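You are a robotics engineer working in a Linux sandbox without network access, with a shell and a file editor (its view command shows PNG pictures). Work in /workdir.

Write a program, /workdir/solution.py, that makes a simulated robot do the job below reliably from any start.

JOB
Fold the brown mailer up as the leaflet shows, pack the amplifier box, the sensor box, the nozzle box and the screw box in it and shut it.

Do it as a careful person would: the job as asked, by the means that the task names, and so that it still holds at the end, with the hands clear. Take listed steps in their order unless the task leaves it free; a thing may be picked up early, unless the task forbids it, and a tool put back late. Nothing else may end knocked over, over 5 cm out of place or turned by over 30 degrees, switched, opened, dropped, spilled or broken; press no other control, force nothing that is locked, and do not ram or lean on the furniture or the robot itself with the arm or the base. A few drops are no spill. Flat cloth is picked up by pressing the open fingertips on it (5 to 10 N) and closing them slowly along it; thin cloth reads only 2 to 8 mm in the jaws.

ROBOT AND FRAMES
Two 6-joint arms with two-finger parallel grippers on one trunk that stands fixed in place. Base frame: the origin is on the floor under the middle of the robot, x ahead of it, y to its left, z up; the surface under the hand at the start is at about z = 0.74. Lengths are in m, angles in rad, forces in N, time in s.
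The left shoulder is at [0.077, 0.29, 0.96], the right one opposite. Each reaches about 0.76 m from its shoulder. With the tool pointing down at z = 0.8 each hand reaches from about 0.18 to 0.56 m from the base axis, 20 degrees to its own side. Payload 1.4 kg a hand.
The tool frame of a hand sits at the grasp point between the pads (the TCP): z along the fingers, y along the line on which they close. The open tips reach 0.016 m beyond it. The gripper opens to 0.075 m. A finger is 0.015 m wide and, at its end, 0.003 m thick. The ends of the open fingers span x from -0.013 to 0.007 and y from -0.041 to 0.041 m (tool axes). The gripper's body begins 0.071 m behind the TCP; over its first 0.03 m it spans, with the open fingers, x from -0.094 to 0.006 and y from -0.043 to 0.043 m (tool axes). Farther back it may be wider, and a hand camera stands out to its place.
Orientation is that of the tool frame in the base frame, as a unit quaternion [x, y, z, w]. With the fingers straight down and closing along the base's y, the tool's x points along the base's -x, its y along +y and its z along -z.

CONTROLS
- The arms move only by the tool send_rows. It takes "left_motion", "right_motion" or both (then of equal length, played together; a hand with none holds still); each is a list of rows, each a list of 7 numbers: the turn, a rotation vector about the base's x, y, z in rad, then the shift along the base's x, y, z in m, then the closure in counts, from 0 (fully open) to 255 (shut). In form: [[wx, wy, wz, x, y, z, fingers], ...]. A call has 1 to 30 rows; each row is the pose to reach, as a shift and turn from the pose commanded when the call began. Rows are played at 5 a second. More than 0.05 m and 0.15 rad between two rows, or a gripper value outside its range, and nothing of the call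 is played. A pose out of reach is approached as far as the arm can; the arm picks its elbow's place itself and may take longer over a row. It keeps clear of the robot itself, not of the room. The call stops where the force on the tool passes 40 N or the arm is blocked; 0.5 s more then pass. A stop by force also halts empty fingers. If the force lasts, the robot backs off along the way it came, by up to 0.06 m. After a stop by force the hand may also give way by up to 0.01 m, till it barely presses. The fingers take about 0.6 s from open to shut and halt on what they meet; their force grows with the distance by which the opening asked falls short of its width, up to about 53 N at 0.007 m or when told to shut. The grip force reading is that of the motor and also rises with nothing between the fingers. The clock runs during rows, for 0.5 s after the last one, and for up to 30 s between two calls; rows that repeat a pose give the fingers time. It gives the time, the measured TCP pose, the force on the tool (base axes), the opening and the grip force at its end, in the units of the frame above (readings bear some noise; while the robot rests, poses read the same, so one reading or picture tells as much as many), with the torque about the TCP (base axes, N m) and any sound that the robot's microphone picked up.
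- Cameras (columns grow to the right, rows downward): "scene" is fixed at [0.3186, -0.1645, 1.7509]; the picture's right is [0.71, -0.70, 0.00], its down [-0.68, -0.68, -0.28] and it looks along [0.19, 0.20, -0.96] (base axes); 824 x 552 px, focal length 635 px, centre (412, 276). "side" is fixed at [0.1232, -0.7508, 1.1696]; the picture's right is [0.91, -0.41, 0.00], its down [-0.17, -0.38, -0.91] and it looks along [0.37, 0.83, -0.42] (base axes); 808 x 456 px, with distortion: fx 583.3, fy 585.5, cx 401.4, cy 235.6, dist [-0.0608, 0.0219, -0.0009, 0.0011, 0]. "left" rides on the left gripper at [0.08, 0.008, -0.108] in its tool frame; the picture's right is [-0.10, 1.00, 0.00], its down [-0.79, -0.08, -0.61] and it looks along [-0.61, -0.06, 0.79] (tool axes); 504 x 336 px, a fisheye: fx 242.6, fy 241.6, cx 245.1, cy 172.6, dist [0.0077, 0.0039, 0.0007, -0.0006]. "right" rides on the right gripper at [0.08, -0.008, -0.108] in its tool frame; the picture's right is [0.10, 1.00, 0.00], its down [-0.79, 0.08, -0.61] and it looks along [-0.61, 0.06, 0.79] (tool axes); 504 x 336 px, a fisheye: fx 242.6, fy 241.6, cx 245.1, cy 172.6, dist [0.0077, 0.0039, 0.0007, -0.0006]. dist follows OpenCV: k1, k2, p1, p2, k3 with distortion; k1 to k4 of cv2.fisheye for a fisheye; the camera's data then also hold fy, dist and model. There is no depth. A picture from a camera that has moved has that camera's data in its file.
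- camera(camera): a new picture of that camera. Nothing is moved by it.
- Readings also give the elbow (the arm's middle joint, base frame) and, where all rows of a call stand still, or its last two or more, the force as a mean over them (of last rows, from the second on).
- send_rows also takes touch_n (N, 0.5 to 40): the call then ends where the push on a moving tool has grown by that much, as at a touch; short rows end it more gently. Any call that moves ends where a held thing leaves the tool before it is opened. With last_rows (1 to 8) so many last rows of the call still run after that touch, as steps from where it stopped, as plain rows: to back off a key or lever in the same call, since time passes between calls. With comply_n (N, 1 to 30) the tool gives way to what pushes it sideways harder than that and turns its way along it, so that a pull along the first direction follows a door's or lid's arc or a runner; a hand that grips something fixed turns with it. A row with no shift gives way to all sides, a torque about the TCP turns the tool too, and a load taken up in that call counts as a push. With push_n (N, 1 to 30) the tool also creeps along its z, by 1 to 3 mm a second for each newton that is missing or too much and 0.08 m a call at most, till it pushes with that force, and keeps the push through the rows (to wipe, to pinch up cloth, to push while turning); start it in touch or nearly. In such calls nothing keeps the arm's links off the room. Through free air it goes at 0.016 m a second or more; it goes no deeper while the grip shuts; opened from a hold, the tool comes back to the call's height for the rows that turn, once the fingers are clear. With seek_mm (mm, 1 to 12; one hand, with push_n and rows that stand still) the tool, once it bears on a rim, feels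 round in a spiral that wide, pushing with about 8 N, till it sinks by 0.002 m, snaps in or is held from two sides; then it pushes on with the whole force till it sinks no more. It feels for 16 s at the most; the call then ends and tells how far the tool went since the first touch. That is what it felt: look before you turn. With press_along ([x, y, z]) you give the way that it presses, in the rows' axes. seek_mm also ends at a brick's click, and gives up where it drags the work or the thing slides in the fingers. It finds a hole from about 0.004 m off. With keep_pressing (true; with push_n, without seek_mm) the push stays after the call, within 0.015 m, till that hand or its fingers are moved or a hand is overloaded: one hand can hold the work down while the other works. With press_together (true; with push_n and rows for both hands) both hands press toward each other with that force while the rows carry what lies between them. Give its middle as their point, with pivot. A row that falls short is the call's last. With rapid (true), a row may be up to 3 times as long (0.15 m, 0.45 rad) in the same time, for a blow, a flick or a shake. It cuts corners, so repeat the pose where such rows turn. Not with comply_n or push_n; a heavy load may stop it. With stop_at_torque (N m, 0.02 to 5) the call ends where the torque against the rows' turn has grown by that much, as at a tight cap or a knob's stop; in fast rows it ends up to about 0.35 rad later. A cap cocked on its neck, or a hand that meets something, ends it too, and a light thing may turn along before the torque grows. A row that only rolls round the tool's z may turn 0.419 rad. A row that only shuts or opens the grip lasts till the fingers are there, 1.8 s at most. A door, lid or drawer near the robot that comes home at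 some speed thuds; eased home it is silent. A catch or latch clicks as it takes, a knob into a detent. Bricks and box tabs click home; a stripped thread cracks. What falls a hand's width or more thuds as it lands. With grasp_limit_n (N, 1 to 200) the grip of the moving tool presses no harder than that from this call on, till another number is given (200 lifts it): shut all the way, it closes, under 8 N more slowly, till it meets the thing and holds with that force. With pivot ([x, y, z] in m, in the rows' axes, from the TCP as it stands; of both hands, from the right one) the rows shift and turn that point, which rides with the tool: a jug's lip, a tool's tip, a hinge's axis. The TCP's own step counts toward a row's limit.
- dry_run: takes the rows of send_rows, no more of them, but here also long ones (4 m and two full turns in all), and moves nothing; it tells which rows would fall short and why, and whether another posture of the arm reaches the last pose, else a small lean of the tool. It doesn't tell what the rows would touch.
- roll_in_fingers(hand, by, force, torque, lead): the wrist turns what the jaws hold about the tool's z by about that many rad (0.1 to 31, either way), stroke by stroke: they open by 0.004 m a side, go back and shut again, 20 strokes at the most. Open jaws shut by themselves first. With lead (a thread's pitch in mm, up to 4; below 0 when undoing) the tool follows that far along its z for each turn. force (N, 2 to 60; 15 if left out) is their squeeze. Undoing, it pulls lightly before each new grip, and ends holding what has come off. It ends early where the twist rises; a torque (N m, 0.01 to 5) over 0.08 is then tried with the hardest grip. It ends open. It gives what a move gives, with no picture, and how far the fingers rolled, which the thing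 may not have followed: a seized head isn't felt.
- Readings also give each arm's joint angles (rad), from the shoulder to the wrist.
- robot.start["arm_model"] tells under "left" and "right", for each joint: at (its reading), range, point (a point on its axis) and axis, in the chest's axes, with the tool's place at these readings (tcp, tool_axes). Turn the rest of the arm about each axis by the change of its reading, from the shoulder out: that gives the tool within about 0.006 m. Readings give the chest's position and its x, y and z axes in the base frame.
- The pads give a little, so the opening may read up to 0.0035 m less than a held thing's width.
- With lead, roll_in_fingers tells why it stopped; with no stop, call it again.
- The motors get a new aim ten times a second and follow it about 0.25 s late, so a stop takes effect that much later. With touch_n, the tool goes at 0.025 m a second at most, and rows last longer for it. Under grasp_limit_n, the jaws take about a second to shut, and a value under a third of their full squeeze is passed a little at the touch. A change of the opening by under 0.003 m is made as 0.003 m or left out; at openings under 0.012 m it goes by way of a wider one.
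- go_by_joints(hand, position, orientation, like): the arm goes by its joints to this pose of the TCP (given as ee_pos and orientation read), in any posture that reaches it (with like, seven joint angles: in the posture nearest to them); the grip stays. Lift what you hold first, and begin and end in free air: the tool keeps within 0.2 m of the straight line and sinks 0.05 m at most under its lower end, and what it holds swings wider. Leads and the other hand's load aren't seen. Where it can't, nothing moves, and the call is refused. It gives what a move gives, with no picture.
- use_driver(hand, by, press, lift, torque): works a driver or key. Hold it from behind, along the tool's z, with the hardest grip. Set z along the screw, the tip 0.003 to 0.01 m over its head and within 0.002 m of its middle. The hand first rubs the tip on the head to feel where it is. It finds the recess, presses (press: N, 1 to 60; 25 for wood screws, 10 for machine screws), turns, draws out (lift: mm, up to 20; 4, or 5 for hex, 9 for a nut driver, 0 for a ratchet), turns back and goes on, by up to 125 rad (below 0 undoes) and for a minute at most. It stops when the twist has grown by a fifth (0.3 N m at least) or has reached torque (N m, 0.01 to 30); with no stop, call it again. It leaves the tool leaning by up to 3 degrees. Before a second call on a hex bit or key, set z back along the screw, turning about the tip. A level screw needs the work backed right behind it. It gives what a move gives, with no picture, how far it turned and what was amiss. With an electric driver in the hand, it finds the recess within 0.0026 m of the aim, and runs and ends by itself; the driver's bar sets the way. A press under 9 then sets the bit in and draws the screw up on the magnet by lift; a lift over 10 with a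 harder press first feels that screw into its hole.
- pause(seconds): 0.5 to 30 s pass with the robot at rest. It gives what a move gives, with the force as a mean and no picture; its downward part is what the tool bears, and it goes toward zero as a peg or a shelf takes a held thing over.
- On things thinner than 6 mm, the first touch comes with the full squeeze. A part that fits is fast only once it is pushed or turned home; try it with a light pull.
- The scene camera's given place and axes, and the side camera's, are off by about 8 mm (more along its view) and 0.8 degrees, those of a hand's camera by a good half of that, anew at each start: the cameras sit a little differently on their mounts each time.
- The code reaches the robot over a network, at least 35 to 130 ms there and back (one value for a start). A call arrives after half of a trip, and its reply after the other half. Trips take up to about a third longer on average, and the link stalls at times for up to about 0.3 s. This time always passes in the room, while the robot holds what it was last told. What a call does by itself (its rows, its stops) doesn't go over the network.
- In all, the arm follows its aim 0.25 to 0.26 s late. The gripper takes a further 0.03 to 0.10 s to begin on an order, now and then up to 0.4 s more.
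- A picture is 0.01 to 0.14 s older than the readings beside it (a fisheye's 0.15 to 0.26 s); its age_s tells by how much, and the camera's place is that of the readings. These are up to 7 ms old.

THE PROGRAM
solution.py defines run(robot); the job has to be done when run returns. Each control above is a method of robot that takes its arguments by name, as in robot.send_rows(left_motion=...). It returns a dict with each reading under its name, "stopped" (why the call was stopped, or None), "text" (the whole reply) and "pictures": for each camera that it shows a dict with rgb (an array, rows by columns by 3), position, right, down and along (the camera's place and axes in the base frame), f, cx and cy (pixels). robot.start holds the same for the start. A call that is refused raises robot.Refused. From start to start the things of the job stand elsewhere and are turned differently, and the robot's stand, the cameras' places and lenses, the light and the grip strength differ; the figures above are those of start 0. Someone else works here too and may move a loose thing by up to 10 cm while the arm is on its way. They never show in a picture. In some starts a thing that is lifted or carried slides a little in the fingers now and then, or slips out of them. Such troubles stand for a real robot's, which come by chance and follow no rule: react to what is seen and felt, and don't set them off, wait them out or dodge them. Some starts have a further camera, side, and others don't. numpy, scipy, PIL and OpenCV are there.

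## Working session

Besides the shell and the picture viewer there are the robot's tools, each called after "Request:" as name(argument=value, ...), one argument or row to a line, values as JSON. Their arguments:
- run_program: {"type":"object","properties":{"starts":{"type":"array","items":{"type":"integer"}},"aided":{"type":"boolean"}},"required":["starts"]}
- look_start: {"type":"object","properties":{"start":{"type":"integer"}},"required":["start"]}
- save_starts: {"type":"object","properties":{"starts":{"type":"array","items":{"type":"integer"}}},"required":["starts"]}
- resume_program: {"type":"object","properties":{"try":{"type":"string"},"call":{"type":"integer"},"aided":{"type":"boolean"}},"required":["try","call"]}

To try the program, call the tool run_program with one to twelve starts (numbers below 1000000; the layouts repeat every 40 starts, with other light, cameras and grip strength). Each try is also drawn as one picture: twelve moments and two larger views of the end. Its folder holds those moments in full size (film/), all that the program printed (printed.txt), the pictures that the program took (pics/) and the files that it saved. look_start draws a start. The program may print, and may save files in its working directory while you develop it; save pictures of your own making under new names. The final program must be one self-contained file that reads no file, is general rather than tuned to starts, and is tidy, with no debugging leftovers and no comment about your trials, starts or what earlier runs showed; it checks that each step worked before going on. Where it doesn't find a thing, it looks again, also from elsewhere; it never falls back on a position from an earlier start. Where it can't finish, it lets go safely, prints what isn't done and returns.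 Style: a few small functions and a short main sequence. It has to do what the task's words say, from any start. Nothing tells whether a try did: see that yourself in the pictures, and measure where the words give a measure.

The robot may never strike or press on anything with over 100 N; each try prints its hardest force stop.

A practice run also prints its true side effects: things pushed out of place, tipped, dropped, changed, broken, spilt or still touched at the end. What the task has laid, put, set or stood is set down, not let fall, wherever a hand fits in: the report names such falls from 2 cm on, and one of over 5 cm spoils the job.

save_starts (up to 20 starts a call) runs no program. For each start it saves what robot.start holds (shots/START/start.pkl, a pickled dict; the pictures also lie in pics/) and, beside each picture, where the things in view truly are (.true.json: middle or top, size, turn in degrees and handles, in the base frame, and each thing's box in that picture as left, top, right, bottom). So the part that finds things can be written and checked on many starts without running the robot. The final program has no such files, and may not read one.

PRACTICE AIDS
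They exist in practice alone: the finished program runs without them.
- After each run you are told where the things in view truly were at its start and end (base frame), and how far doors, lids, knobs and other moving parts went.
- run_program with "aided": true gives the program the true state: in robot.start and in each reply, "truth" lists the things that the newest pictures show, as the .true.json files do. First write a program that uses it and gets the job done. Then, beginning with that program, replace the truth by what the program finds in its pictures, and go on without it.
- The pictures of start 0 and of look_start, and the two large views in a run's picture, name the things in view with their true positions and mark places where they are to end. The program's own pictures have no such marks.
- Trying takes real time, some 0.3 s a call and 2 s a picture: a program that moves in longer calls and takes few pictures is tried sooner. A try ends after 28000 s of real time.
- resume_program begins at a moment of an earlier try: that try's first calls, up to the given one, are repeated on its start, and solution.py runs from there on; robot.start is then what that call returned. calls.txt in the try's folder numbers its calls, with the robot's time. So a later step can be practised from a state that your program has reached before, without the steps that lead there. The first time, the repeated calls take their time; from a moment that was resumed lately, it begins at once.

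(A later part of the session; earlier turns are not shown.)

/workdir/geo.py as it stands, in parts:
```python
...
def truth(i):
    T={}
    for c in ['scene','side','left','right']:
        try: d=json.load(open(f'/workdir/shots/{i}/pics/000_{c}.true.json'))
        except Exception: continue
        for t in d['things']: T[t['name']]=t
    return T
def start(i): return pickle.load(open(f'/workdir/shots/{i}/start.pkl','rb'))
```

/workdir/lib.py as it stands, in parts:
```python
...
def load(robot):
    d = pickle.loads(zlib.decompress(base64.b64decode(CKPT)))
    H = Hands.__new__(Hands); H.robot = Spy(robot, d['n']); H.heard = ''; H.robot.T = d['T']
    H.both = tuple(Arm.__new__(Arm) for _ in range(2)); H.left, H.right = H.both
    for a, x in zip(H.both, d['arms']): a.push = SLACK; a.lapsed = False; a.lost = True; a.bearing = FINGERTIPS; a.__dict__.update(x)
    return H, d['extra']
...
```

```bash
cd /workdir && cat src/i_pack.py src/j_close.py; cat geo.py mont.py; for r in 062 064 066 067 075 077; do echo "== $r"; awk '/^def run\(robot\)/{f=1} f' runs/${r}_start8/solution.py; done
```

```text
# ---------------------------------------------------------------- the small boxes

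SIZES = {"amplifier": (84, 36), "nozzle": (72, 28), "screw": (46, 34), "sensor": (56, 38)}
SLOTS = {"amplifier": (2, 42, 0), "nozzle": (2, -46, 0), "screw": (-19, -4, 90), "sensor": (24, -4, 90)}
PACKING_LEAN = 28


def slot(mailer, name):
    u, v, yaw = SLOTS[name]
    return turned(mailer.place @ pose(p=[u * MM, v * MM, CARD]), yaw)


def reach_margin(arm, T):
    """How far the nearest joint stays from its stop; below zero out of reach or too near the robot's stand."""
    q, miss = arm.solve(T, arm.home)
    bulges = apply(T, MM * np.array([(98, 0, -150), (98, 0, -116), (-44, 0, -215), (-94, 0, -100)]))
    if miss > MM or ((bulges[:, 0] < 0.18) & (bulges[:, 2] < 0.92)).any():
        return -1.0
    return min(np.min(q - arm.offset - arm.limits[:, 0]), np.min(arm.limits[:, 1] - q + arm.offset))


def by_joints(arm, T, start=None):
    """Waypoints for a long way through free air, on which no joint winds up against its stop."""
    first, last = arm.solve(arm.goal if start is None else start)[0], arm.solve(T, arm.home)[0]
    ends = [arm.forward(q) for q in (first, last)]
    shares = np.linspace(0, 1, 2 + int(np.abs(last - first).max() / 0.3))[1:-1]
    return [pose(arm.forward(first + t * (last - first))[:3, :3], between(*ends, t)[:3, 3]) for t in shares] + [T]


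def take_box(hands, arm, grip, width):
    over = above(grip, 80)
    hands.move({arm: [(arm.goal, min(OPEN, width + 0.03))] + by_joints(arm, over) + [above(grip, 30)]}, speed=0.2, spin=0.7)
    res(hands, arm, 'over')
    hands.move({arm: [above(grip, 20), above(grip, 10), above(grip, 4), grip]})
    res(hands, arm, 'at')
    hands.move({arm: [SHUT, grip, grip, grip]}, grasp_limit_n=22)
    res(hands, arm, 'shut')
    return not hands.move({arm: [over]}, carrying=True) and abs(arm.width - width) < 0.005


def put_box(hands, arm, goal, width, via=()):
    over, path, last = above(goal, 80), [], arm.goal
    for T in (*via, over):
        path, last = path + by_joints(arm, T, last), T
    if hands.move({arm: path + [above(goal, 30)]}, speed=0.2, spin=0.7, carrying=True):
        return False
    res(hands, arm, 'over')
    hands.move({arm: [above(goal, 16), above(goal, 8), above(goal, 3), (goal, 1.5 * DOWN)]}, speed=0.1)
    res(hands, arm, 'down')
    arm.opening = arm.width - 0.002
    hands.move({arm: [width + 0.005, (goal, SLACK), above(goal, 14), over]}, grasp_limit_n=200)
    return True


def spread_boxes(hands, mailer, arm):
    """Push the two long boxes apart with the backs of the fingers, to make room between them."""
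    T = at(mailer.place, 2, -4, 10, 0, PACKING_LEAN, 0)
    hands.move({arm: [(above(T, 80), 0.035), above(T, 10), T, 0.055, 0.068, 0.068, 0.06, above(T, 80)]})


# ---------------------------------------------------------------- wings, flap and lid

def sideways(mailer, side, inward, forward, yaw=90):
    """The attitude of a hand that comes from one side, with its closing line across the front wall."""
    return mailer.place[:3, :3] @ turn([0, -np.radians(forward), 0]) @ attitude(-yaw * side, inward, -90 * side)


def near_finger(shape, panel, spot, R, side, opening, force):
    """A waypoint on which the finger nearer to the robot pushes a panel on, and into the jaws once it is past upright."""
    push = force * shape.bent({panel: min(shape.angles[panel], 95)}).normal(panel)
    return pose(R, shape.point(panel, *spot) + R[:, 1] * side * opening * MM / 2), opening * MM, push


def front_grip(mailer, arm):
    return pose(sideways(mailer, arm.side, 57, 0), apply(mailer.place, MM * np.array([-54, 48 * arm.side, 47])))


def hold_front(hands, mailer, arm):
    T = front_grip(mailer, arm)
    hands.travel({arm: [(above(back_off(T, 130), 60), 0.03), above(back_off(T, 20), 40)]})
    hands.move({arm: [T, SHUT, T, T, 12 * DOWN]}, speed=0.08)


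def leave_front(hands, mailer, arm):
    T = front_grip(mailer, arm)
    hands.move({arm: [SLACK, 0.025, above(back_off(T, 40), 15), above(back_off(T, 150), 40)]})


# The lid's angle and the wing's or flap's, the opening, the hand's lean inward and forward, its yaw, and the push.
WING = [(-18, 25, 70, 58, -5, 90, 0), (-18, 55, 60, 58, -5, 90, 1), (-18, 80, 45, 58, -8, 90, 3.5), (-20, 105, 47, 58, -10, 90, 5),
        (-20, 125, 39, 58, -12, 90, 6), (-18, 150, 24, 58, -14, 90, 5), (-16, 178, 3, 58, -14, 90, 2)]
WING_BACK = [(-14, 150, 30, 58, -14, 90, 0), (-16, 110, 60, 58, -10, 90, 0), (-18, 70, 60, 58, -5, 90, 0)]
FLAP = [(-30, 35, 60, 30, 15, 90, 0), (-5, 60, 70, 30, 12, 90, 2), (8, 72, 75, 30, 8, 90, 4), (14, 86, 75, 30, 4, 90, 6),
        (16, 100, 60, 30, 0, 90, 7), (20, 112, 47, 30, 0, 90, 6), (25, 122, 39, 30, 0, 90, 2)]


def lid_path(mailer, side, panel, spot, rows):
    return [near_finger(mailer.bent({"lid": lid, panel: angle}), panel, spot, sideways(mailer, side, *attitude_), side, opening, force)
            for lid, angle, opening, *attitude_, force in rows]


def wing_grip(mailer, side, lid, angle):
    shape, wing = mailer.bent({"lid": lid, ("wing", side): angle}), ("wing", side)
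    R = shape.frame(wing)[:3, :3] @ turn([0, np.pi / 2, 0]) @ attitude(-90 * side, 55, -90 * side)
    return pose(R, shape.point(wing, 156, 97 * side, 1.5))


def bend_wing(hands, mailer, arm):
    """Pinch a wing and wrench it round, so that it stays about half folded."""
    grip = lambda lid, angle: wing_grip(mailer, arm.side, lid, angle)
    first, last = grip(mailer.angles["lid"], 0), grip(-18, 60)
    hands.travel({arm: [(above(back_off(first, 130), 20), OPEN), back_off(first, 60)]})
    hands.move({arm: [first, 0.03, SHUT, first, *[grip(-18, angle) for angle in (20, 45, 70, 92, 112)]]})
    dbg(hands, 'wrenched', ('side', arm.name))
    hands.move({arm: [grip(-18, 85), last, 0.045, back_off(last, 75)]})


def fold_wing(hands, mailer, arm):
    side = arm.side
    path, back = (lid_path(mailer, side, ("wing", side), (166, 114 * side), rows) for rows in (WING, WING_BACK))
    first, last = path[0][0], back[-1][0]
    hands.travel({arm: [(back_off(first, 50), 0.07)]})
    hands.move({arm: path}, speed=0.08)
    dbg(hands, 'flat')
    hands.move({arm: back + [back_off(last, 60), above(back_off(last, 130), 40)]})


def wrench_path(mailer, side):
    return [(pose(sideways(mailer, side, 28, max(0, lid + flap)), shape.point("flap", 232, 33 * side, 1.5)), -force * shape.normal("lid"))
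            for lid, flap, force in ((mailer.angles["lid"], 0, 0), (-26, 28, 2), (-32, 55, 4), (-38, 80, 5), (-42, 104, 5), (-32, 60, 0))
            for shape in [mailer.bent({"lid": lid, "flap": flap})]]


def bend_flap(hands, mailer, arm):
    path = wrench_path(mailer, arm.side)
    first, last = path[0][0], path[-1][0]
    hands.travel({arm: [(above(back_off(first, 90), 10), OPEN), back_off(first, 60)]})
    hands.move({arm: [first, 0.03, (path[1][0], SHUT), path[1], *path[2:-1]]})
    dbg(hands, 'wrenched')
    hands.move({arm: [path[-1], 0.05, back_off(last, 70)]})


def carry_path(mailer, side):
    """Waypoints on which the jaws hold flap and lid in a V and take the flap's edge in behind the front wall."""
    path = []
    for lid, force in ((25, 3), (40, 5), (55, 5), (63, 5), (70, 5)):
        shape = mailer.bent({"lid": lid, "flap": 122})
        ends = shape.point("flap", 253, 30 * side), shape.point("lid", 181, 30 * side)
        path.append((pose(sideways(mailer, side, 30, 0.8 * (lid - 25)), np.mean(ends, 0)),
                     force * DOWN))
    return path


def shut_lid(hands, mailer, arm):
    side = arm.side
    path = lid_path(mailer, side, "flap", (253, 30 * side), FLAP)
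    hands.travel({arm: [(above(path[0][0], 45), 0.06)]})
    hands.move({arm: path}, speed=0.08)
    dbg(hands, 'V')
    leave_front(hands, mailer, hands.other(arm))
    hands.move({arm: carry_path(mailer, side)}, speed=0.06)
    dbg(hands, 'in')
    hands.move({arm: press_lid_path(mailer, side)}, speed=0.05)
    dbg(hands, 'shut')
    hands.robot.pause(seconds=20)
    hands.move({arm: [SLACK, above(arm.goal, 10)]}, speed=0.03)
    park(hands)


def press_lid_path(mailer, side):
    path = []
    for lid, opening, forward, force in ((71, 43, 22, 4), (73, 56, 4, 5), (82, 58, -3, 6), (90, 58, 0, 8), (90, 58, 0, 14)):
        shape, R = mailer.bent({"lid": lid}), sideways(mailer, side, 25, forward)
        path.append((pose(R, shape.point("lid", 181, 30 * side) - R[:, 1] * side * opening * MM / 2), opening * MM, force * shape.normal("lid")))
    return path
import numpy as np, cv2, json, pickle
def project(p, X):
    X=np.asarray(X,float); d=X-np.asarray(p['position'])
    x=d@np.asarray(p['right']); y=d@np.asarray(p['down']); z=d@np.asarray(p['along'])
    f=p['f']; fy=p.get('fy',f); m=p.get('model')
    if m=='fisheye':
        r=np.hypot(x,y)+1e-12; th=np.arctan2(r,z); k=p['dist']; t2=th*th
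        s=th*(1+t2*(k[0]+t2*(k[1]+t2*(k[2]+t2*k[3]))))/r
        a,b=x*s,y*s
    else:
        a,b=x/z,y/z
        if 'dist' in p:
            k1,k2,p1,p2,k3=p['dist']; r2=a*a+b*b; s=1+r2*(k1+r2*(k2+r2*k3))
            a,b=a*s+2*p1*a*b+p2*(r2+2*a*a), b*s+p1*(r2+2*b*b)+2*p2*a*b
    return np.stack([p['cx']+f*a,p['cy']+fy*b],-1)
def truth(i):
    T={}
    for c in ['scene','side','left','right']:
        try: d=json.load(open(f'/workdir/shots/{i}/pics/000_{c}.true.json'))
        except Exception: continue
        for t in d['things']: T[t['name']]=t
    return T
def start(i): return pickle.load(open(f'/workdir/shots/{i}/start.pkl','rb'))
import sys,glob
from PIL import Image, ImageDraw
def mont(files,out,cols=3,w=560,crop=None):
    ims=[Image.open(f).convert('RGB') for f in files]
    if crop: ims=[m.crop(crop) for m in ims]
    h=max(int(m.height*w/m.width) for m in ims)
    W=Image.new('RGB',(cols*w,-(-len(ims)//cols)*h))
    for i,(m,f) in enumerate(zip(ims,files)):
        m=m.resize((w,int(m.height*w/m.width)),Image.LANCZOS); ImageDraw.Draw(m).text((4,4),f.split('/')[-1],fill=(255,255,0))
        W.paste(m,((i%cols)*w,(i//cols)*h))
    W.save(out)
if __name__=='__main__':
    cols=int(sys.argv[1]); w=int(sys.argv[2]); a=sys.argv[3:]; crop=None
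    if ',' in a[0]: crop=tuple(map(int,a[0].split(','))); a=a[1:]
    mont(a,'/workdir/v/m.png',cols,w,crop)
== 062
def run(robot):
    H,X=load(robot); L,R=H.both; cam=X['cam']; m=Mailer(X['M'])
    fold_back(H,m); m=truth(H); report(H,'done')
    save(H,'B',M=m.place,cam=cam)
== 064
def run(robot):
    H,X=load(robot); L,R=H.both; cam=X['cam']; m=Mailer(X['M'],{'back':95,'lid':-23})
    look=lambda m: Mailer(truth(H).place,m.angles)
    truth(H); shift_box(H,L,'amplifier box',.42,.40); shift_box(H,R,'screw box',.42,-.33)
    fold_front(H,m,look); m=truth(H); report(H,'done')
    save(H,'F',M=m.place,cam=cam)
    turn_upright(H,m.bent({'flap':0}),flat(.39,0,0)); m=truth(H); report(H,'turned')
    save(H,'turn',M=m.place,cam=cam)
== 066
def run(robot):
    H,X=load(robot); L,R=H.both; cam=X['cam']; m=Mailer(X['M'],{'front':82,'back':82,'lid':-22})
    for arm in H.both:
        hold_floor(H,m,H.other(arm))
        for n in EAR_ARCS: fold_ear(H,m,arm,n)
        leave_floor(H,m,H.other(arm))
    park(H); m=truth(H); report(H,'ears')
    save(H,'ears',M=m.place,cam=cam)
== 067
def run(robot):
    H,X=load(robot); L,R=H.both; cam=X['cam']; m=Mailer(X['M'],{'front':82,'back':82,'lid':-22})
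    for arm in H.both:
        hold_floor(H,m,H.other(arm),.071)
        for n in EAR_ARCS: fold_ear(H,m,arm,n)
        if arm is L: leave_floor(H,m,R)
    H.move({L:[.04]}); m=truth(H,'scene','side','left'); report(H,'ears')
    right_walls(H,m,R); m=Mailer(truth(H,'scene','side','left','right').place); report(H,'raised')
    save(H,'raised',M=m.place,cam=cam)
    lift_side(H,m,R); truth(H,'scene','right'); report(H,'lifted')
    save(H,'lifted',M=m.place,cam=cam)
    P=tuck_path(m,-1)
    for i,j in ((0,7),(7,9),(9,11),(11,13),(13,14)):
        H.move({R:P[i:j]},speed=.08); snap(H,'scene','right'); report(H,'tuck%d'%j,m.place,[R])
    H.move({R:[SLACK,.03]}); snap(H,'scene','right'); report(H,'open',m.place,[R])
== 075
def run(robot):
    H,X=load(robot); L,R=H.both; cam=X['cam']; m=Mailer(X['M']); W=m.place
    tuck_side(H,m,R); dbg(H,'tucked',('right',))
    seat_wall(H,m,R); leave_floor(H,m,L); m=Mailer(truth(H).place); report(H,'right done')
    hold_floor(H,m,R,.04); H.move({R:[along(W,0,4,-17)]})
    save(H,'one',M=m.place,cam=cam)
    lift_side(H,m,L); dbg(H,'lifted',('left','side'))
    tuck_side(H,m,L); dbg(H,'tucked',('left','side'))
    seat_wall(H,m,L); leave_floor(H,m,R); park(H); m=Mailer(truth(H).place); report(H,'left done')
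    save(H,'box',M=m.place,cam=cam)
== 077
def run(robot):
    H,X=load(robot); L,R=H.both; cam=X['cam']
    for name in SIZES:
        m=truth(H,'scene'); box=true_box(H,name); across=SLOTS[name][2]
        hold=lambda frame,flip: at(turned(frame,flip-across),0,0,3.5,0,PACKING_LEAN,0)
        opts=[(min(reach_margin(a,hold(box,f)),reach_margin(a,above(hold(box,f),80))),a.name,f) for a in H.both for f in (0,180)]
        _,an,f=max(opts); arm=L if an=='left' else R
        if H.other(arm).goal[1,3]*H.other(arm).side<.3: park(H,H.other(arm))
        w=SIZES[name][0 if across else 1]*MM
        ok=take_box(H,arm,hold(box,f),w); print('took',ok,arm.width)
        g=hold(slot(m,name),0); put_box(H,arm,g,w,[pose(g[:3,:3],apply(m.place,[-.015,.23*arm.side,.1]))])
        if name=='nozzle': spread_boxes(H,m,arm)
        if name in ('nozzle','sensor'): park(H); m=truth(H,'scene'); boxes(H,m)
    report(H,'packed'); save(H,'packed',M=m.place,cam=cam)
```

```bash
cd /workdir && python3 mont.py 3 620 shots/{0,4,6,8,13,21}/pics/000_scene.png && ls runs/06[0-9]_start8/*scene.jpg runs/07*_start8/*scene.jpg runs/08*_start8/*scene.jpg | wc -l; awk '/^def true_box/{f=1} /^def run/{f=0} f' runs/077_start8/solution.py; cat shots/8/pics/000_scene.true.json | head -60
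```

```text
109
def true_box(H,name):
    t=H.robot.T[name+' box']; return flat(*t['centre'][:2],np.radians(t['yaw']))
def boxes(H,m):
    for n in SIZES:
        t=H.robot.T[n+' box']; print('   ',n,apply(inverse(m.place),t['centre'])/MM,'yaw %.0f'%np.degrees(wrap(np.radians(t['yaw'])-yaw_of(m.place),np.pi)),t['tilt'],H.robot.n-t['n'])
{"time_s": 0.0, "things": [{"name": "brown mailer", "centre": [0.401, 0.007, 0.741], "size": [0.186, 0.108, 0.003], "yaw": -88.0, "tilt": 0, "foot_top_z": [0.74, 0.743], "box": [294, 287, 429, 384]}, {"name": "amplifier box", "centre": [0.462, 0.265, 0.749], "size": [0.084, 0.036, 0.018], "yaw": 133.0, "tilt": 0, "foot_top_z": [0.74, 0.758], "box": [223, 231, 245, 244]}, {"name": "brown mailer inside", "top": [0.405, 0.007, 0.743], "size": [0.142, 0.081], "yaw": -88.0}, {"name": "sensor box", "centre": [0.324, 0.325, 0.749], "size": [0.056, 0.038, 0.018], "yaw": 123.0, "tilt": 0, "foot_top_z": [0.74, 0.758], "box": [134, 315, 174, 340]}, {"name": "nozzle box", "centre": [0.532, -0.334, 0.749], "size": [0.072, 0.028, 0.018], "yaw": -128.0, "tilt": 0, "foot_top_z": [0.74, 0.758], "box": [574, 290, 620, 339]}, {"name": "screw box", "centre": [0.513, -0.239, 0.749], "size": [0.046, 0.034, 0.018], "yaw": -66.0, "tilt": 0, "foot_top_z": [0.74, 0.758], "box": [517, 295, 552, 323]}, {"name": "brown mailer left front ear", "centre": [0.315, 0.118, 0.741], "handles": [[0.319, 0.137, 0.741]], "moves": "turns", "axis": [1.0, 0.03, 0.0], "pivot": [0.314, 0.094, 0.741], "now": -0.0, "shut_open": [90.0, 0.0], "box": [257, 348, 295, 388]}, {"name": "brown mailer left wall top", "centre": [0.396, 0.162, 0.741], "moves": "turns", "axis": [1.0, 0.03, 0.0], "pivot": [0.396, 0.158, 0.741], "now": 0.0, "shut_open": [90.0, 0.0], "box": [255, 279, 279, 341]}, {"name":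 "brown mailer left inner wall", "centre": [0.395, 0.194, 0.741], "handles": [[0.394, 0.214, 0.741]], "moves": "turns", "axis": [1.0, 0.03, 0.0], "pivot": [0.396, 0.165, 0.741], "now": 0.0, "shut_open": [90.0, 0.0], "box": [228, 274, 275, 340]}, {"name": "brown mailer left outer wall", "centre": [0.397, 0.13, 0.741], "moves": "turns", "axis": [1.0, 0.03, 0.0], "pivot": [0.398, 0.1, 0.741], "now": -0.0, "shut_open": [90.0, 0.0], "box": [258, 278, 315, 353]}, {"name": "brown mailer front wall", "centre": [0.318, 0.005, 0.741], "moves": "turns", "axis": [-0.03, 1.0, 0.0], "pivot": [0.347, 0.005, 0.741], "now": 0.0, "shut_open": [90.0, 0.0], "box": [284, 353, 409, 420]}, {"name": "brown mailer left back ear", "centre": [0.479, 0.123, 0.741], "handles": [[0.474, 0.141, 0.741]], "moves": "turns", "axis": [1.0, 0.03, 0.0], "pivot": [0.482, 0.1, 0.741], "now": 0.0, "shut_open": [90.0, 0.0], "box": [288, 253, 327, 286]}, {"name": "brown mailer back wall", "centre": [0.484, 0.01, 0.741], "moves": "turns", "axis": [0.03, -1.0, 0.0], "pivot": [0.455, 0.009, 0.741], "now": -0.0, "shut_open": [90.0, 0.0], "box": [317, 254, 436, 316]}, {"name": "blue t-shirt", "centre": [0.478, -0.602, 0.73], "corners": [[0.555, -0.418, 0.722], [0.295, -0.511, 0.721], [0.358, -0.766, 0.73], [0.685, -0.716, 0.722]], "top_z": 0.76, "own_corners": [[0.555, -0.418, 0.722], [0.627, -0.493, 0.722], [0.454, -0.602, 0.733], [0.508, -0.618, 0.729]], "lies_open": 0.29, "neck": [0.684, -0.715, 0.732], "box": [648, 273, 824, 509]}, {"name": "brown mailer right front ear", "centre": [0.322, -0.109, 0.741], "handles": [[0.327, -0.127, 0.741]], "moves": "turns", "axis": [-1.0, -0.03, 0.0], "pivot": [0.32, -0.085, 0.741], "now": -0.0, "shut_open": [90.0, 0.0], "box": [400, 385, 440, 422]}, {"name": "brown mailer left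 lid wing", "centre": [0.562, 0.115, 0.741], "handles": [[0.573, 0.135, 0.741]], "moves": "turns", "axis": [1.0, 0.03, 0.0], "pivot": [0.561, 0.094, 0.741], "now": 0.0, "shut_open": [90.0, 0.0], "box": [312, 201, 349, 254]}]}
```

View /workdir/v/m.png

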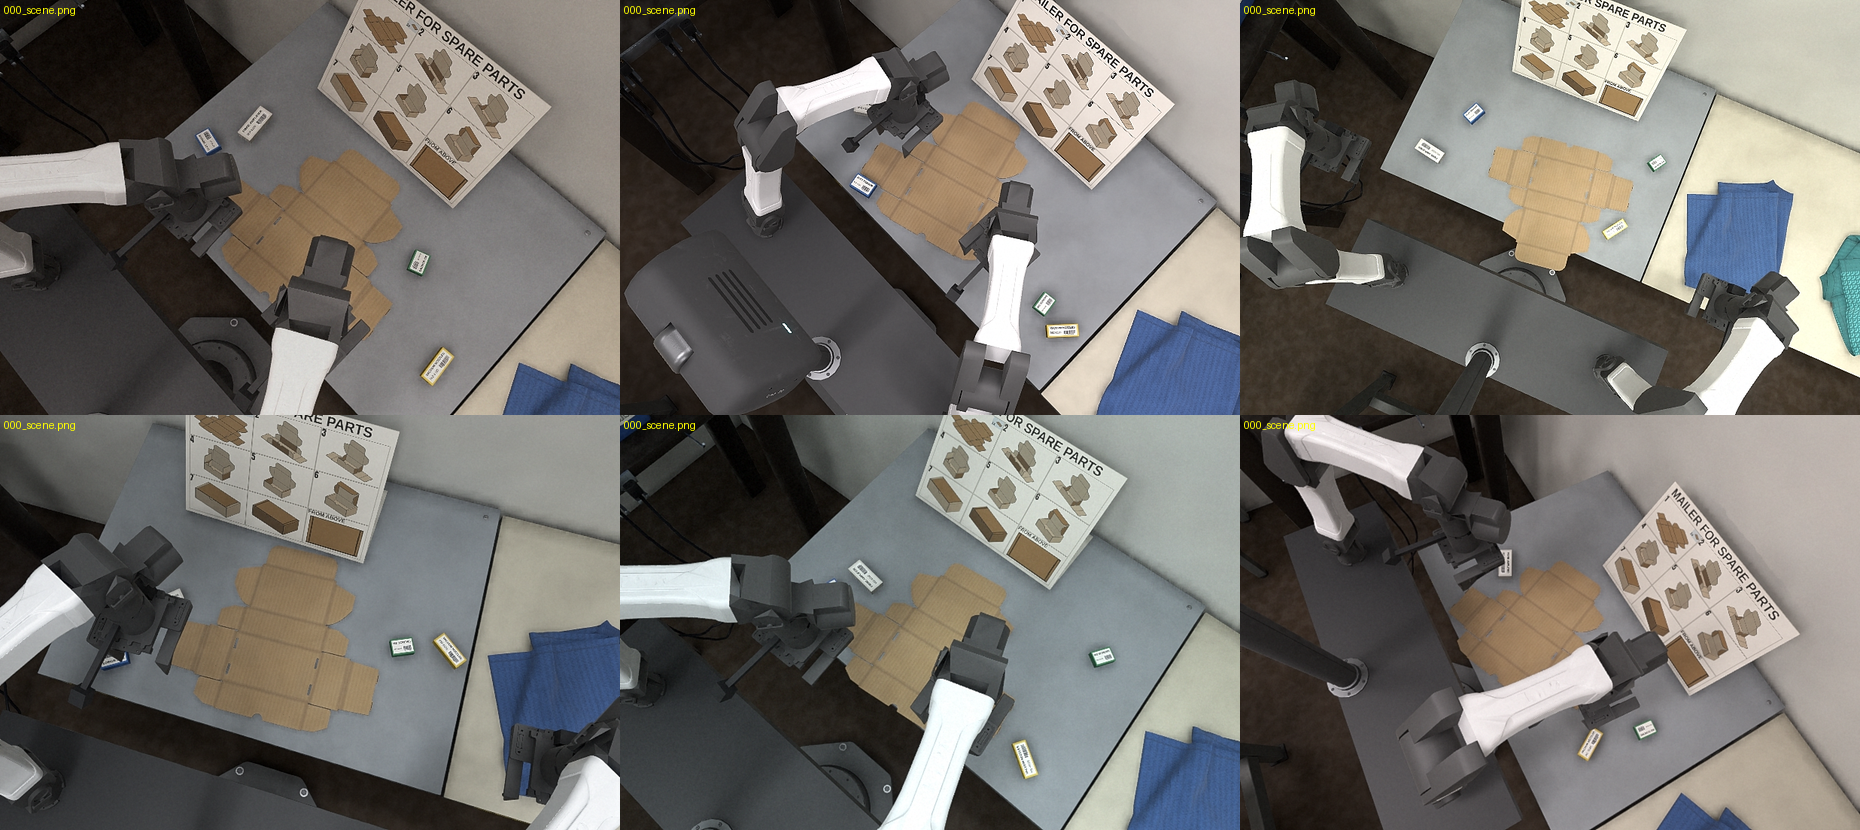

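```bash
cd /workdir && for r in 062 064 067 070 075 077 081 082; do echo $r $(ls runs/${r}_start8/ | grep scene.jpg); done; python3 - <<'E'
import pickle,numpy as np
np.set_printoptions(precision=3,suppress=True)
for f in ['036_start8/ck_A','064_start8/ck_F','064_start8/ck_turn']:
    d=pickle.load(open(f'runs/{f}.pkl','rb')); print(f,d['extra']['M'][:2])
import geo
for i in range(30):
    T=geo.truth(i); s=geo.start(i); m=T['brown mailer']
    print(i,m['centre'][:2],round(m['yaw']+90),' | '.join(f"{k[:3]} {T[k]['centre'][0]:.2f},{T[k]['centre'][1]:.2f}" for k in ('amplifier box','sensor box','nozzle box','screw box') if k in T),'cam',np.round(s['pictures']['scene']['position'],2),round(s['pictures']['scene']['f']), 'S'*('side' in s['pictures']))
E
```

```text
062 s088_scene.jpg
064 s090_scene.jpg s108_scene.jpg s113_scene.jpg s124_scene.jpg s130_scene.jpg
067 s158_scene.jpg s167_scene.jpg s173_scene.jpg s176_scene.jpg s179_scene.jpg s182_scene.jpg s185_scene.jpg s188_scene.jpg s191_scene.jpg
070 s174_scene.jpg s177_scene.jpg s181_scene.jpg s184_scene.jpg s188_scene.jpg s191_scene.jpg s194_scene.jpg s197_scene.jpg s200_scene.jpg s203_scene.jpg s206_scene.jpg
075 s195_scene.jpg s221_scene.jpg
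077 s223_scene.jpg s231_scene.jpg s242_scene.jpg s243_scene.jpg s251_scene.jpg s261_scene.jpg
081 s265_scene.jpg s301_scene.jpg
082 s309_scene.jpg s348_scene.jpg
036_start8/ck_A [[ 0.001  1.    -0.     0.428]
 [-1.     0.001 -0.     0.061]]
064_start8/ck_F [[-0.052  0.999  0.     0.431]
 [-0.999 -0.052  0.     0.039]]
064_start8/ck_turn [[ 1.     0.017  0.     0.406]
 [-0.017  1.     0.    -0.003]]
0 [0.438, 0.002] 5 amp 0.58,0.29 | sen 0.47,0.34 | noz 0.48,-0.35 | scr 0.61,-0.19 cam [ 0.32 -0.16  1.75] 635 S
1 [0.314, -0.049] 1 amp 0.56,0.21 | sen 0.30,0.31 | noz 0.48,-0.26 | scr 0.57,-0.27 cam [ 0.14 -0.23  1.71] 654 S
2 [0.478, -0.105] -22 amp 0.38,0.18 | sen 0.50,0.18 | noz 0.52,-0.44 | scr 0.64,-0.40 cam [ 0.28 -0.33  1.71] 649 S
3 [0.37, 0.06] -11 amp 0.54,0.35 | sen 0.43,0.38 | noz 0.46,-0.18 | scr 0.59,-0.23 cam [0.07 0.5  2.07] 692 S
4 [0.409, 0.091] 16 amp 0.44,0.39 | sen 0.29,0.25 | noz 0.38,-0.32 | scr 0.40,-0.25 cam [ 0.1  -0.17  2.1 ] 758 S
5 [0.441, 0.105] 9 amp 0.41,0.38 | sen 0.60,0.35 | noz 0.37,-0.28 | scr 0.52,-0.23 cam [ 0.14 -0.13  2.07] 758 S
6 [0.489, 0.006] 189 amp 0.41,0.40 | sen 0.57,0.33 | noz 0.41,-0.20 | scr 0.65,-0.24 cam [ 0.28 -0.03  1.85] 495 S
7 [0.446, -0.116] 126 amp 0.42,0.24 | sen 0.53,0.20 | noz 0.49,-0.36 | scr 0.45,-0.46 cam [0.31 0.15 1.77] 570 S
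8 [0.401, 0.007] 2 amp 0.46,0.27 | sen 0.32,0.33 | noz 0.53,-0.33 | scr 0.51,-0.24 cam [ 0.17 -0.15  1.83] 719 S
9 [0.452, 0.032] -32 amp 0.36,0.27 | sen 0.57,0.40 | noz 0.42,-0.23 | scr 0.54,-0.28 cam [ 0.29 -0.31  1.78] 543 S
10 [0.361, -0.035] -24 amp 0.33,0.21 | sen 0.44,0.25 | noz 0.34,-0.39 | scr 0.67,-0.31 cam [-0.03 -0.3   2.02] 758 S
11 [0.445, -0.083] 9 amp 0.57,0.19 | sen 0.36,0.18 | noz 0.60,-0.25 | scr 0.51,-0.40 cam [ 0.28 -0.17  1.77] 563 S
12 [0.47, -0.081] -1 amp 0.67,0.25 | sen 0.55,0.18 | noz 0.64,-0.27 | scr 0.49,-0.42 cam [0.28 0.02 1.83] 657 S
13 [0.453, -0.054] 7 amp 0.54,0.19 | sen 0.46,0.23 | noz 0.43,-0.35 | scr 0.72,-0.35 cam [ 0.25 -0.25  1.73] 604 S
14 [0.387, 0.132] -13 amp 0.32,0.39 | sen 0.57,0.32 | noz 0.46,-0.14 | scr 0.51,-0.27 cam [ 0.21 -0.21  1.75] 489 S
15 [0.362, 0.051] 6 amp 0.39,0.35 | sen 0.47,0.25 | noz 0.29,-0.28 | scr 0.48,-0.28 cam [ 0.13 -0.16  1.7 ] 758 S
16 [0.358, -0.025] -18 amp 0.33,0.23 | sen 0.47,0.24 | noz 0.43,-0.29 | scr 0.55,-0.28 cam [ 0.24 -0.24  1.76] 669 S
17 [0.514, 0.018] 145 amp 0.45,0.33 | sen 0.62,0.29 | noz 0.47,-0.24 | scr 0.56,-0.21 cam [0.29 0.05 1.79] 652 S
18 [0.41, 0.004] 17 amp 0.38,0.28 | sen 0.62,0.23 | noz 0.35,-0.32 | scr 0.49,-0.32 cam [ 0.26 -0.29  1.68] 495 S
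19 [0.337, 0.063] 8 amp 0.29,0.34 | sen 0.48,0.35 | noz 0.28,-0.26 | scr 0.35,-0.30 cam [ 0.23 -0.28  1.71] 528 S
20 [0.438, -0.037] 3 amp 0.56,0.27 | sen 0.54,0.16 | noz 0.39,-0.35 | scr 0.63,-0.29 cam [ 0.09 -0.14  2.09] 758 S
21 [0.337, -0.075] 24 amp 0.40,0.16 | sen 0.42,0.27 | noz 0.37,-0.37 | scr 0.50,-0.41 cam [ 0.24 -0.37  1.7 ] 511 S
22 [0.404, -0.026] -25 amp 0.35,0.20 | sen 0.60,0.26 | noz 0.63,-0.28 | scr 0.45,-0.26 cam [ 0.23 -0.07  1.73] 550 S
23 [0.468, 0.102] 3 amp 0.56,0.39 | sen 0.42,0.44 | noz 0.57,-0.14 | scr 0.36,-0.12 cam [-0.01  0.06  2.15] 758 S
24 [0.411, 0.002] 25 amp 0.46,0.26 | sen 0.38,0.30 | noz 0.58,-0.25 | scr 0.61,-0.12 cam [ 0.09 -0.13  1.77] 758 S
25 [0.351, 0.005] -2 amp 0.29,0.36 | sen 0.42,0.32 | noz 0.36,-0.27 | scr 0.56,-0.18 cam [ 0.17 -0.08  1.72] 655 S
26 [0.36, 0.041] -11 amp 0.42,0.33 | sen 0.61,0.27 | noz 0.44,-0.20 | scr 0.62,-0.34 cam [ 0.07 -0.08  1.78] 625 S
27 [0.477, 0.019] 29 amp 0.41,0.31 | sen 0.55,0.32 | noz 0.41,-0.19 | scr 0.68,-0.16 cam [ 0.66 -0.15  1.66] 638 S
28 [0.319, -0.032] 28 amp 0.34,0.30 | sen 0.58,0.18 | noz 0.57,-0.16 | scr 0.52,-0.30 cam [0.24 0.08 1.74] 525 S
29 [0.421, -0.144] 173 amp 0.30,0.16 | sen 0.49,0.14 | noz 0.49,-0.40 | scr 0.30,-0.31 cam [0.08 0.02 1.7 ] 654 S
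```

```bash
cd /workdir && python3 mont.py 4 480 140,130,560,470 runs/062_start8/s088_scene.jpg runs/064_start8/s{108,113,124,130}_scene.jpg runs/067_start8/s158_scene.jpg runs/075_start8/s221_scene.jpg runs/077_start8/s261_scene.jpg runs/081_start8/s301_scene.jpg runs/082_start8/s{309,348}_scene.jpg runs/075_start8/s195_scene.jpg
```

```text
(no output)
```

View /workdir/v/m.png

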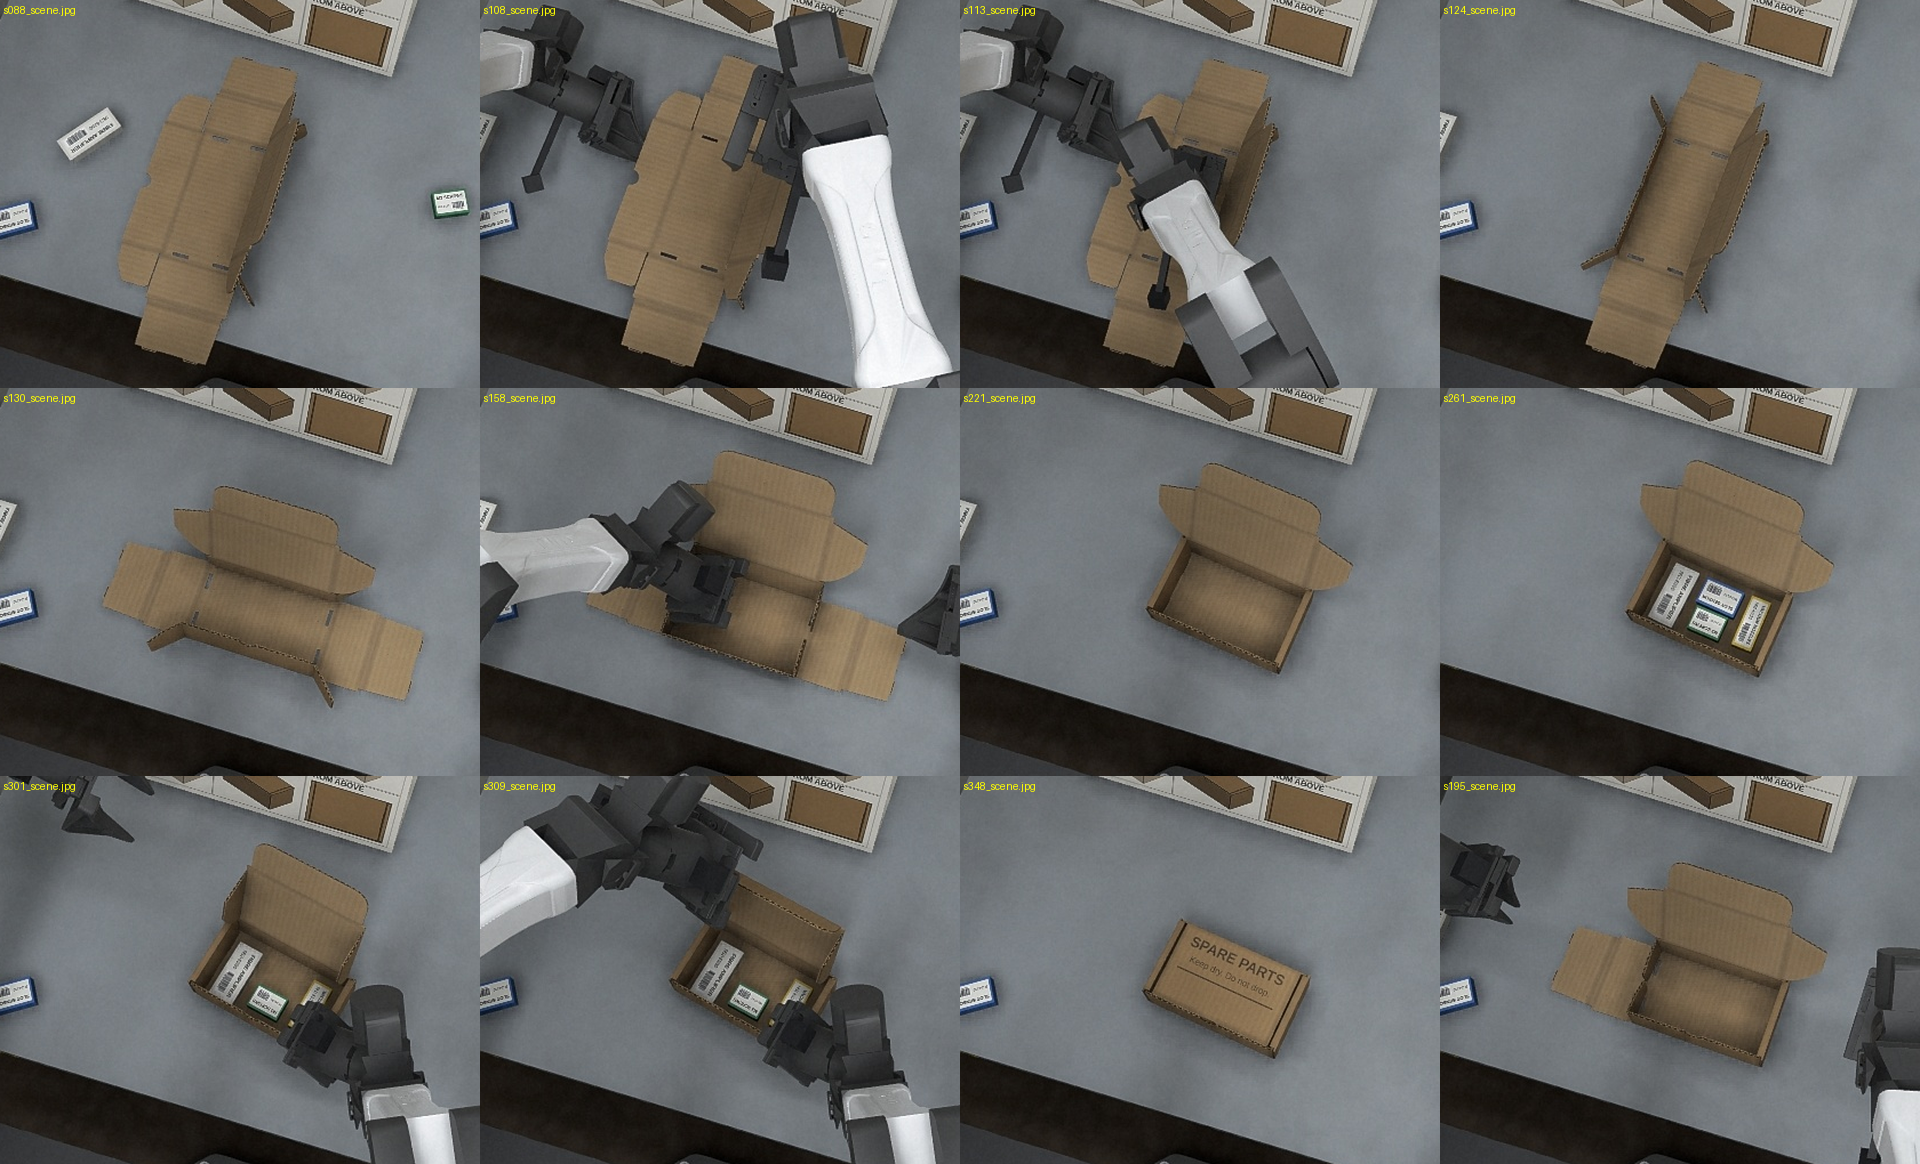

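```bash
cd /workdir
python3 - <<'E'
import geo,json,numpy as np,cv2
rows=[]
for i in [0,1,3,6,7,9,12,14,17,18,21,23,27,28]:
    s=geo.start(i); p=s['pictures']['scene']; d={t['name']:t for t in json.load(open(f'shots/{i}/pics/000_scene.true.json'))['things']}
    col=[]
    for k in ('amplifier box','sensor box','nozzle box','screw box'):
        if k in d:
            l,t,r,b=d[k]['box']; x,y=(l+r)//2,(t+b)//2
            im=cv2.copyMakeBorder(p['rgb'],40,40,40,40,0)[y+6:y+74,x+6:x+74]
        else: im=np.zeros((68,68,3),np.uint8)
        col.append(cv2.resize(im,None,fx=2,fy=2,interpolation=cv2.INTER_CUBIC))
    rows.append(np.vstack(col))
cv2.imwrite('v/m.png',np.hstack(rows)[...,::-1])
E
```

```text
Traceback (most recent call last):
  File "<stdin>", line 8, in <module>
KeyError: 'box'
```

```bash
cd /workdir && python3 - <<'E'
import geo,json,numpy as np,cv2
rows=[]
for i in [0,1,3,6,7,9,12,14,17,18,21,23,27,28]:
    s=geo.start(i); p=s['pictures']['scene']; d={t['name']:t for t in json.load(open(f'shots/{i}/pics/000_scene.true.json'))['things']}
    col=[]
    for k in ('amplifier box','sensor box','nozzle box','screw box'):
        if k in d and 'box' in d[k]:
            l,t,r,b=d[k]['box']; x,y=(l+r)//2,(t+b)//2
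            im=cv2.copyMakeBorder(p['rgb'],40,40,40,40,0)[y+6:y+74,x+6:x+74]
        else: im=np.zeros((68,68,3),np.uint8)
        col.append(cv2.resize(im,None,fx=2,fy=2,interpolation=cv2.INTER_CUBIC))
    rows.append(np.vstack(col))
cv2.imwrite('v/m.png',np.hstack(rows)[...,::-1])
E
```

```text
(no output)
```

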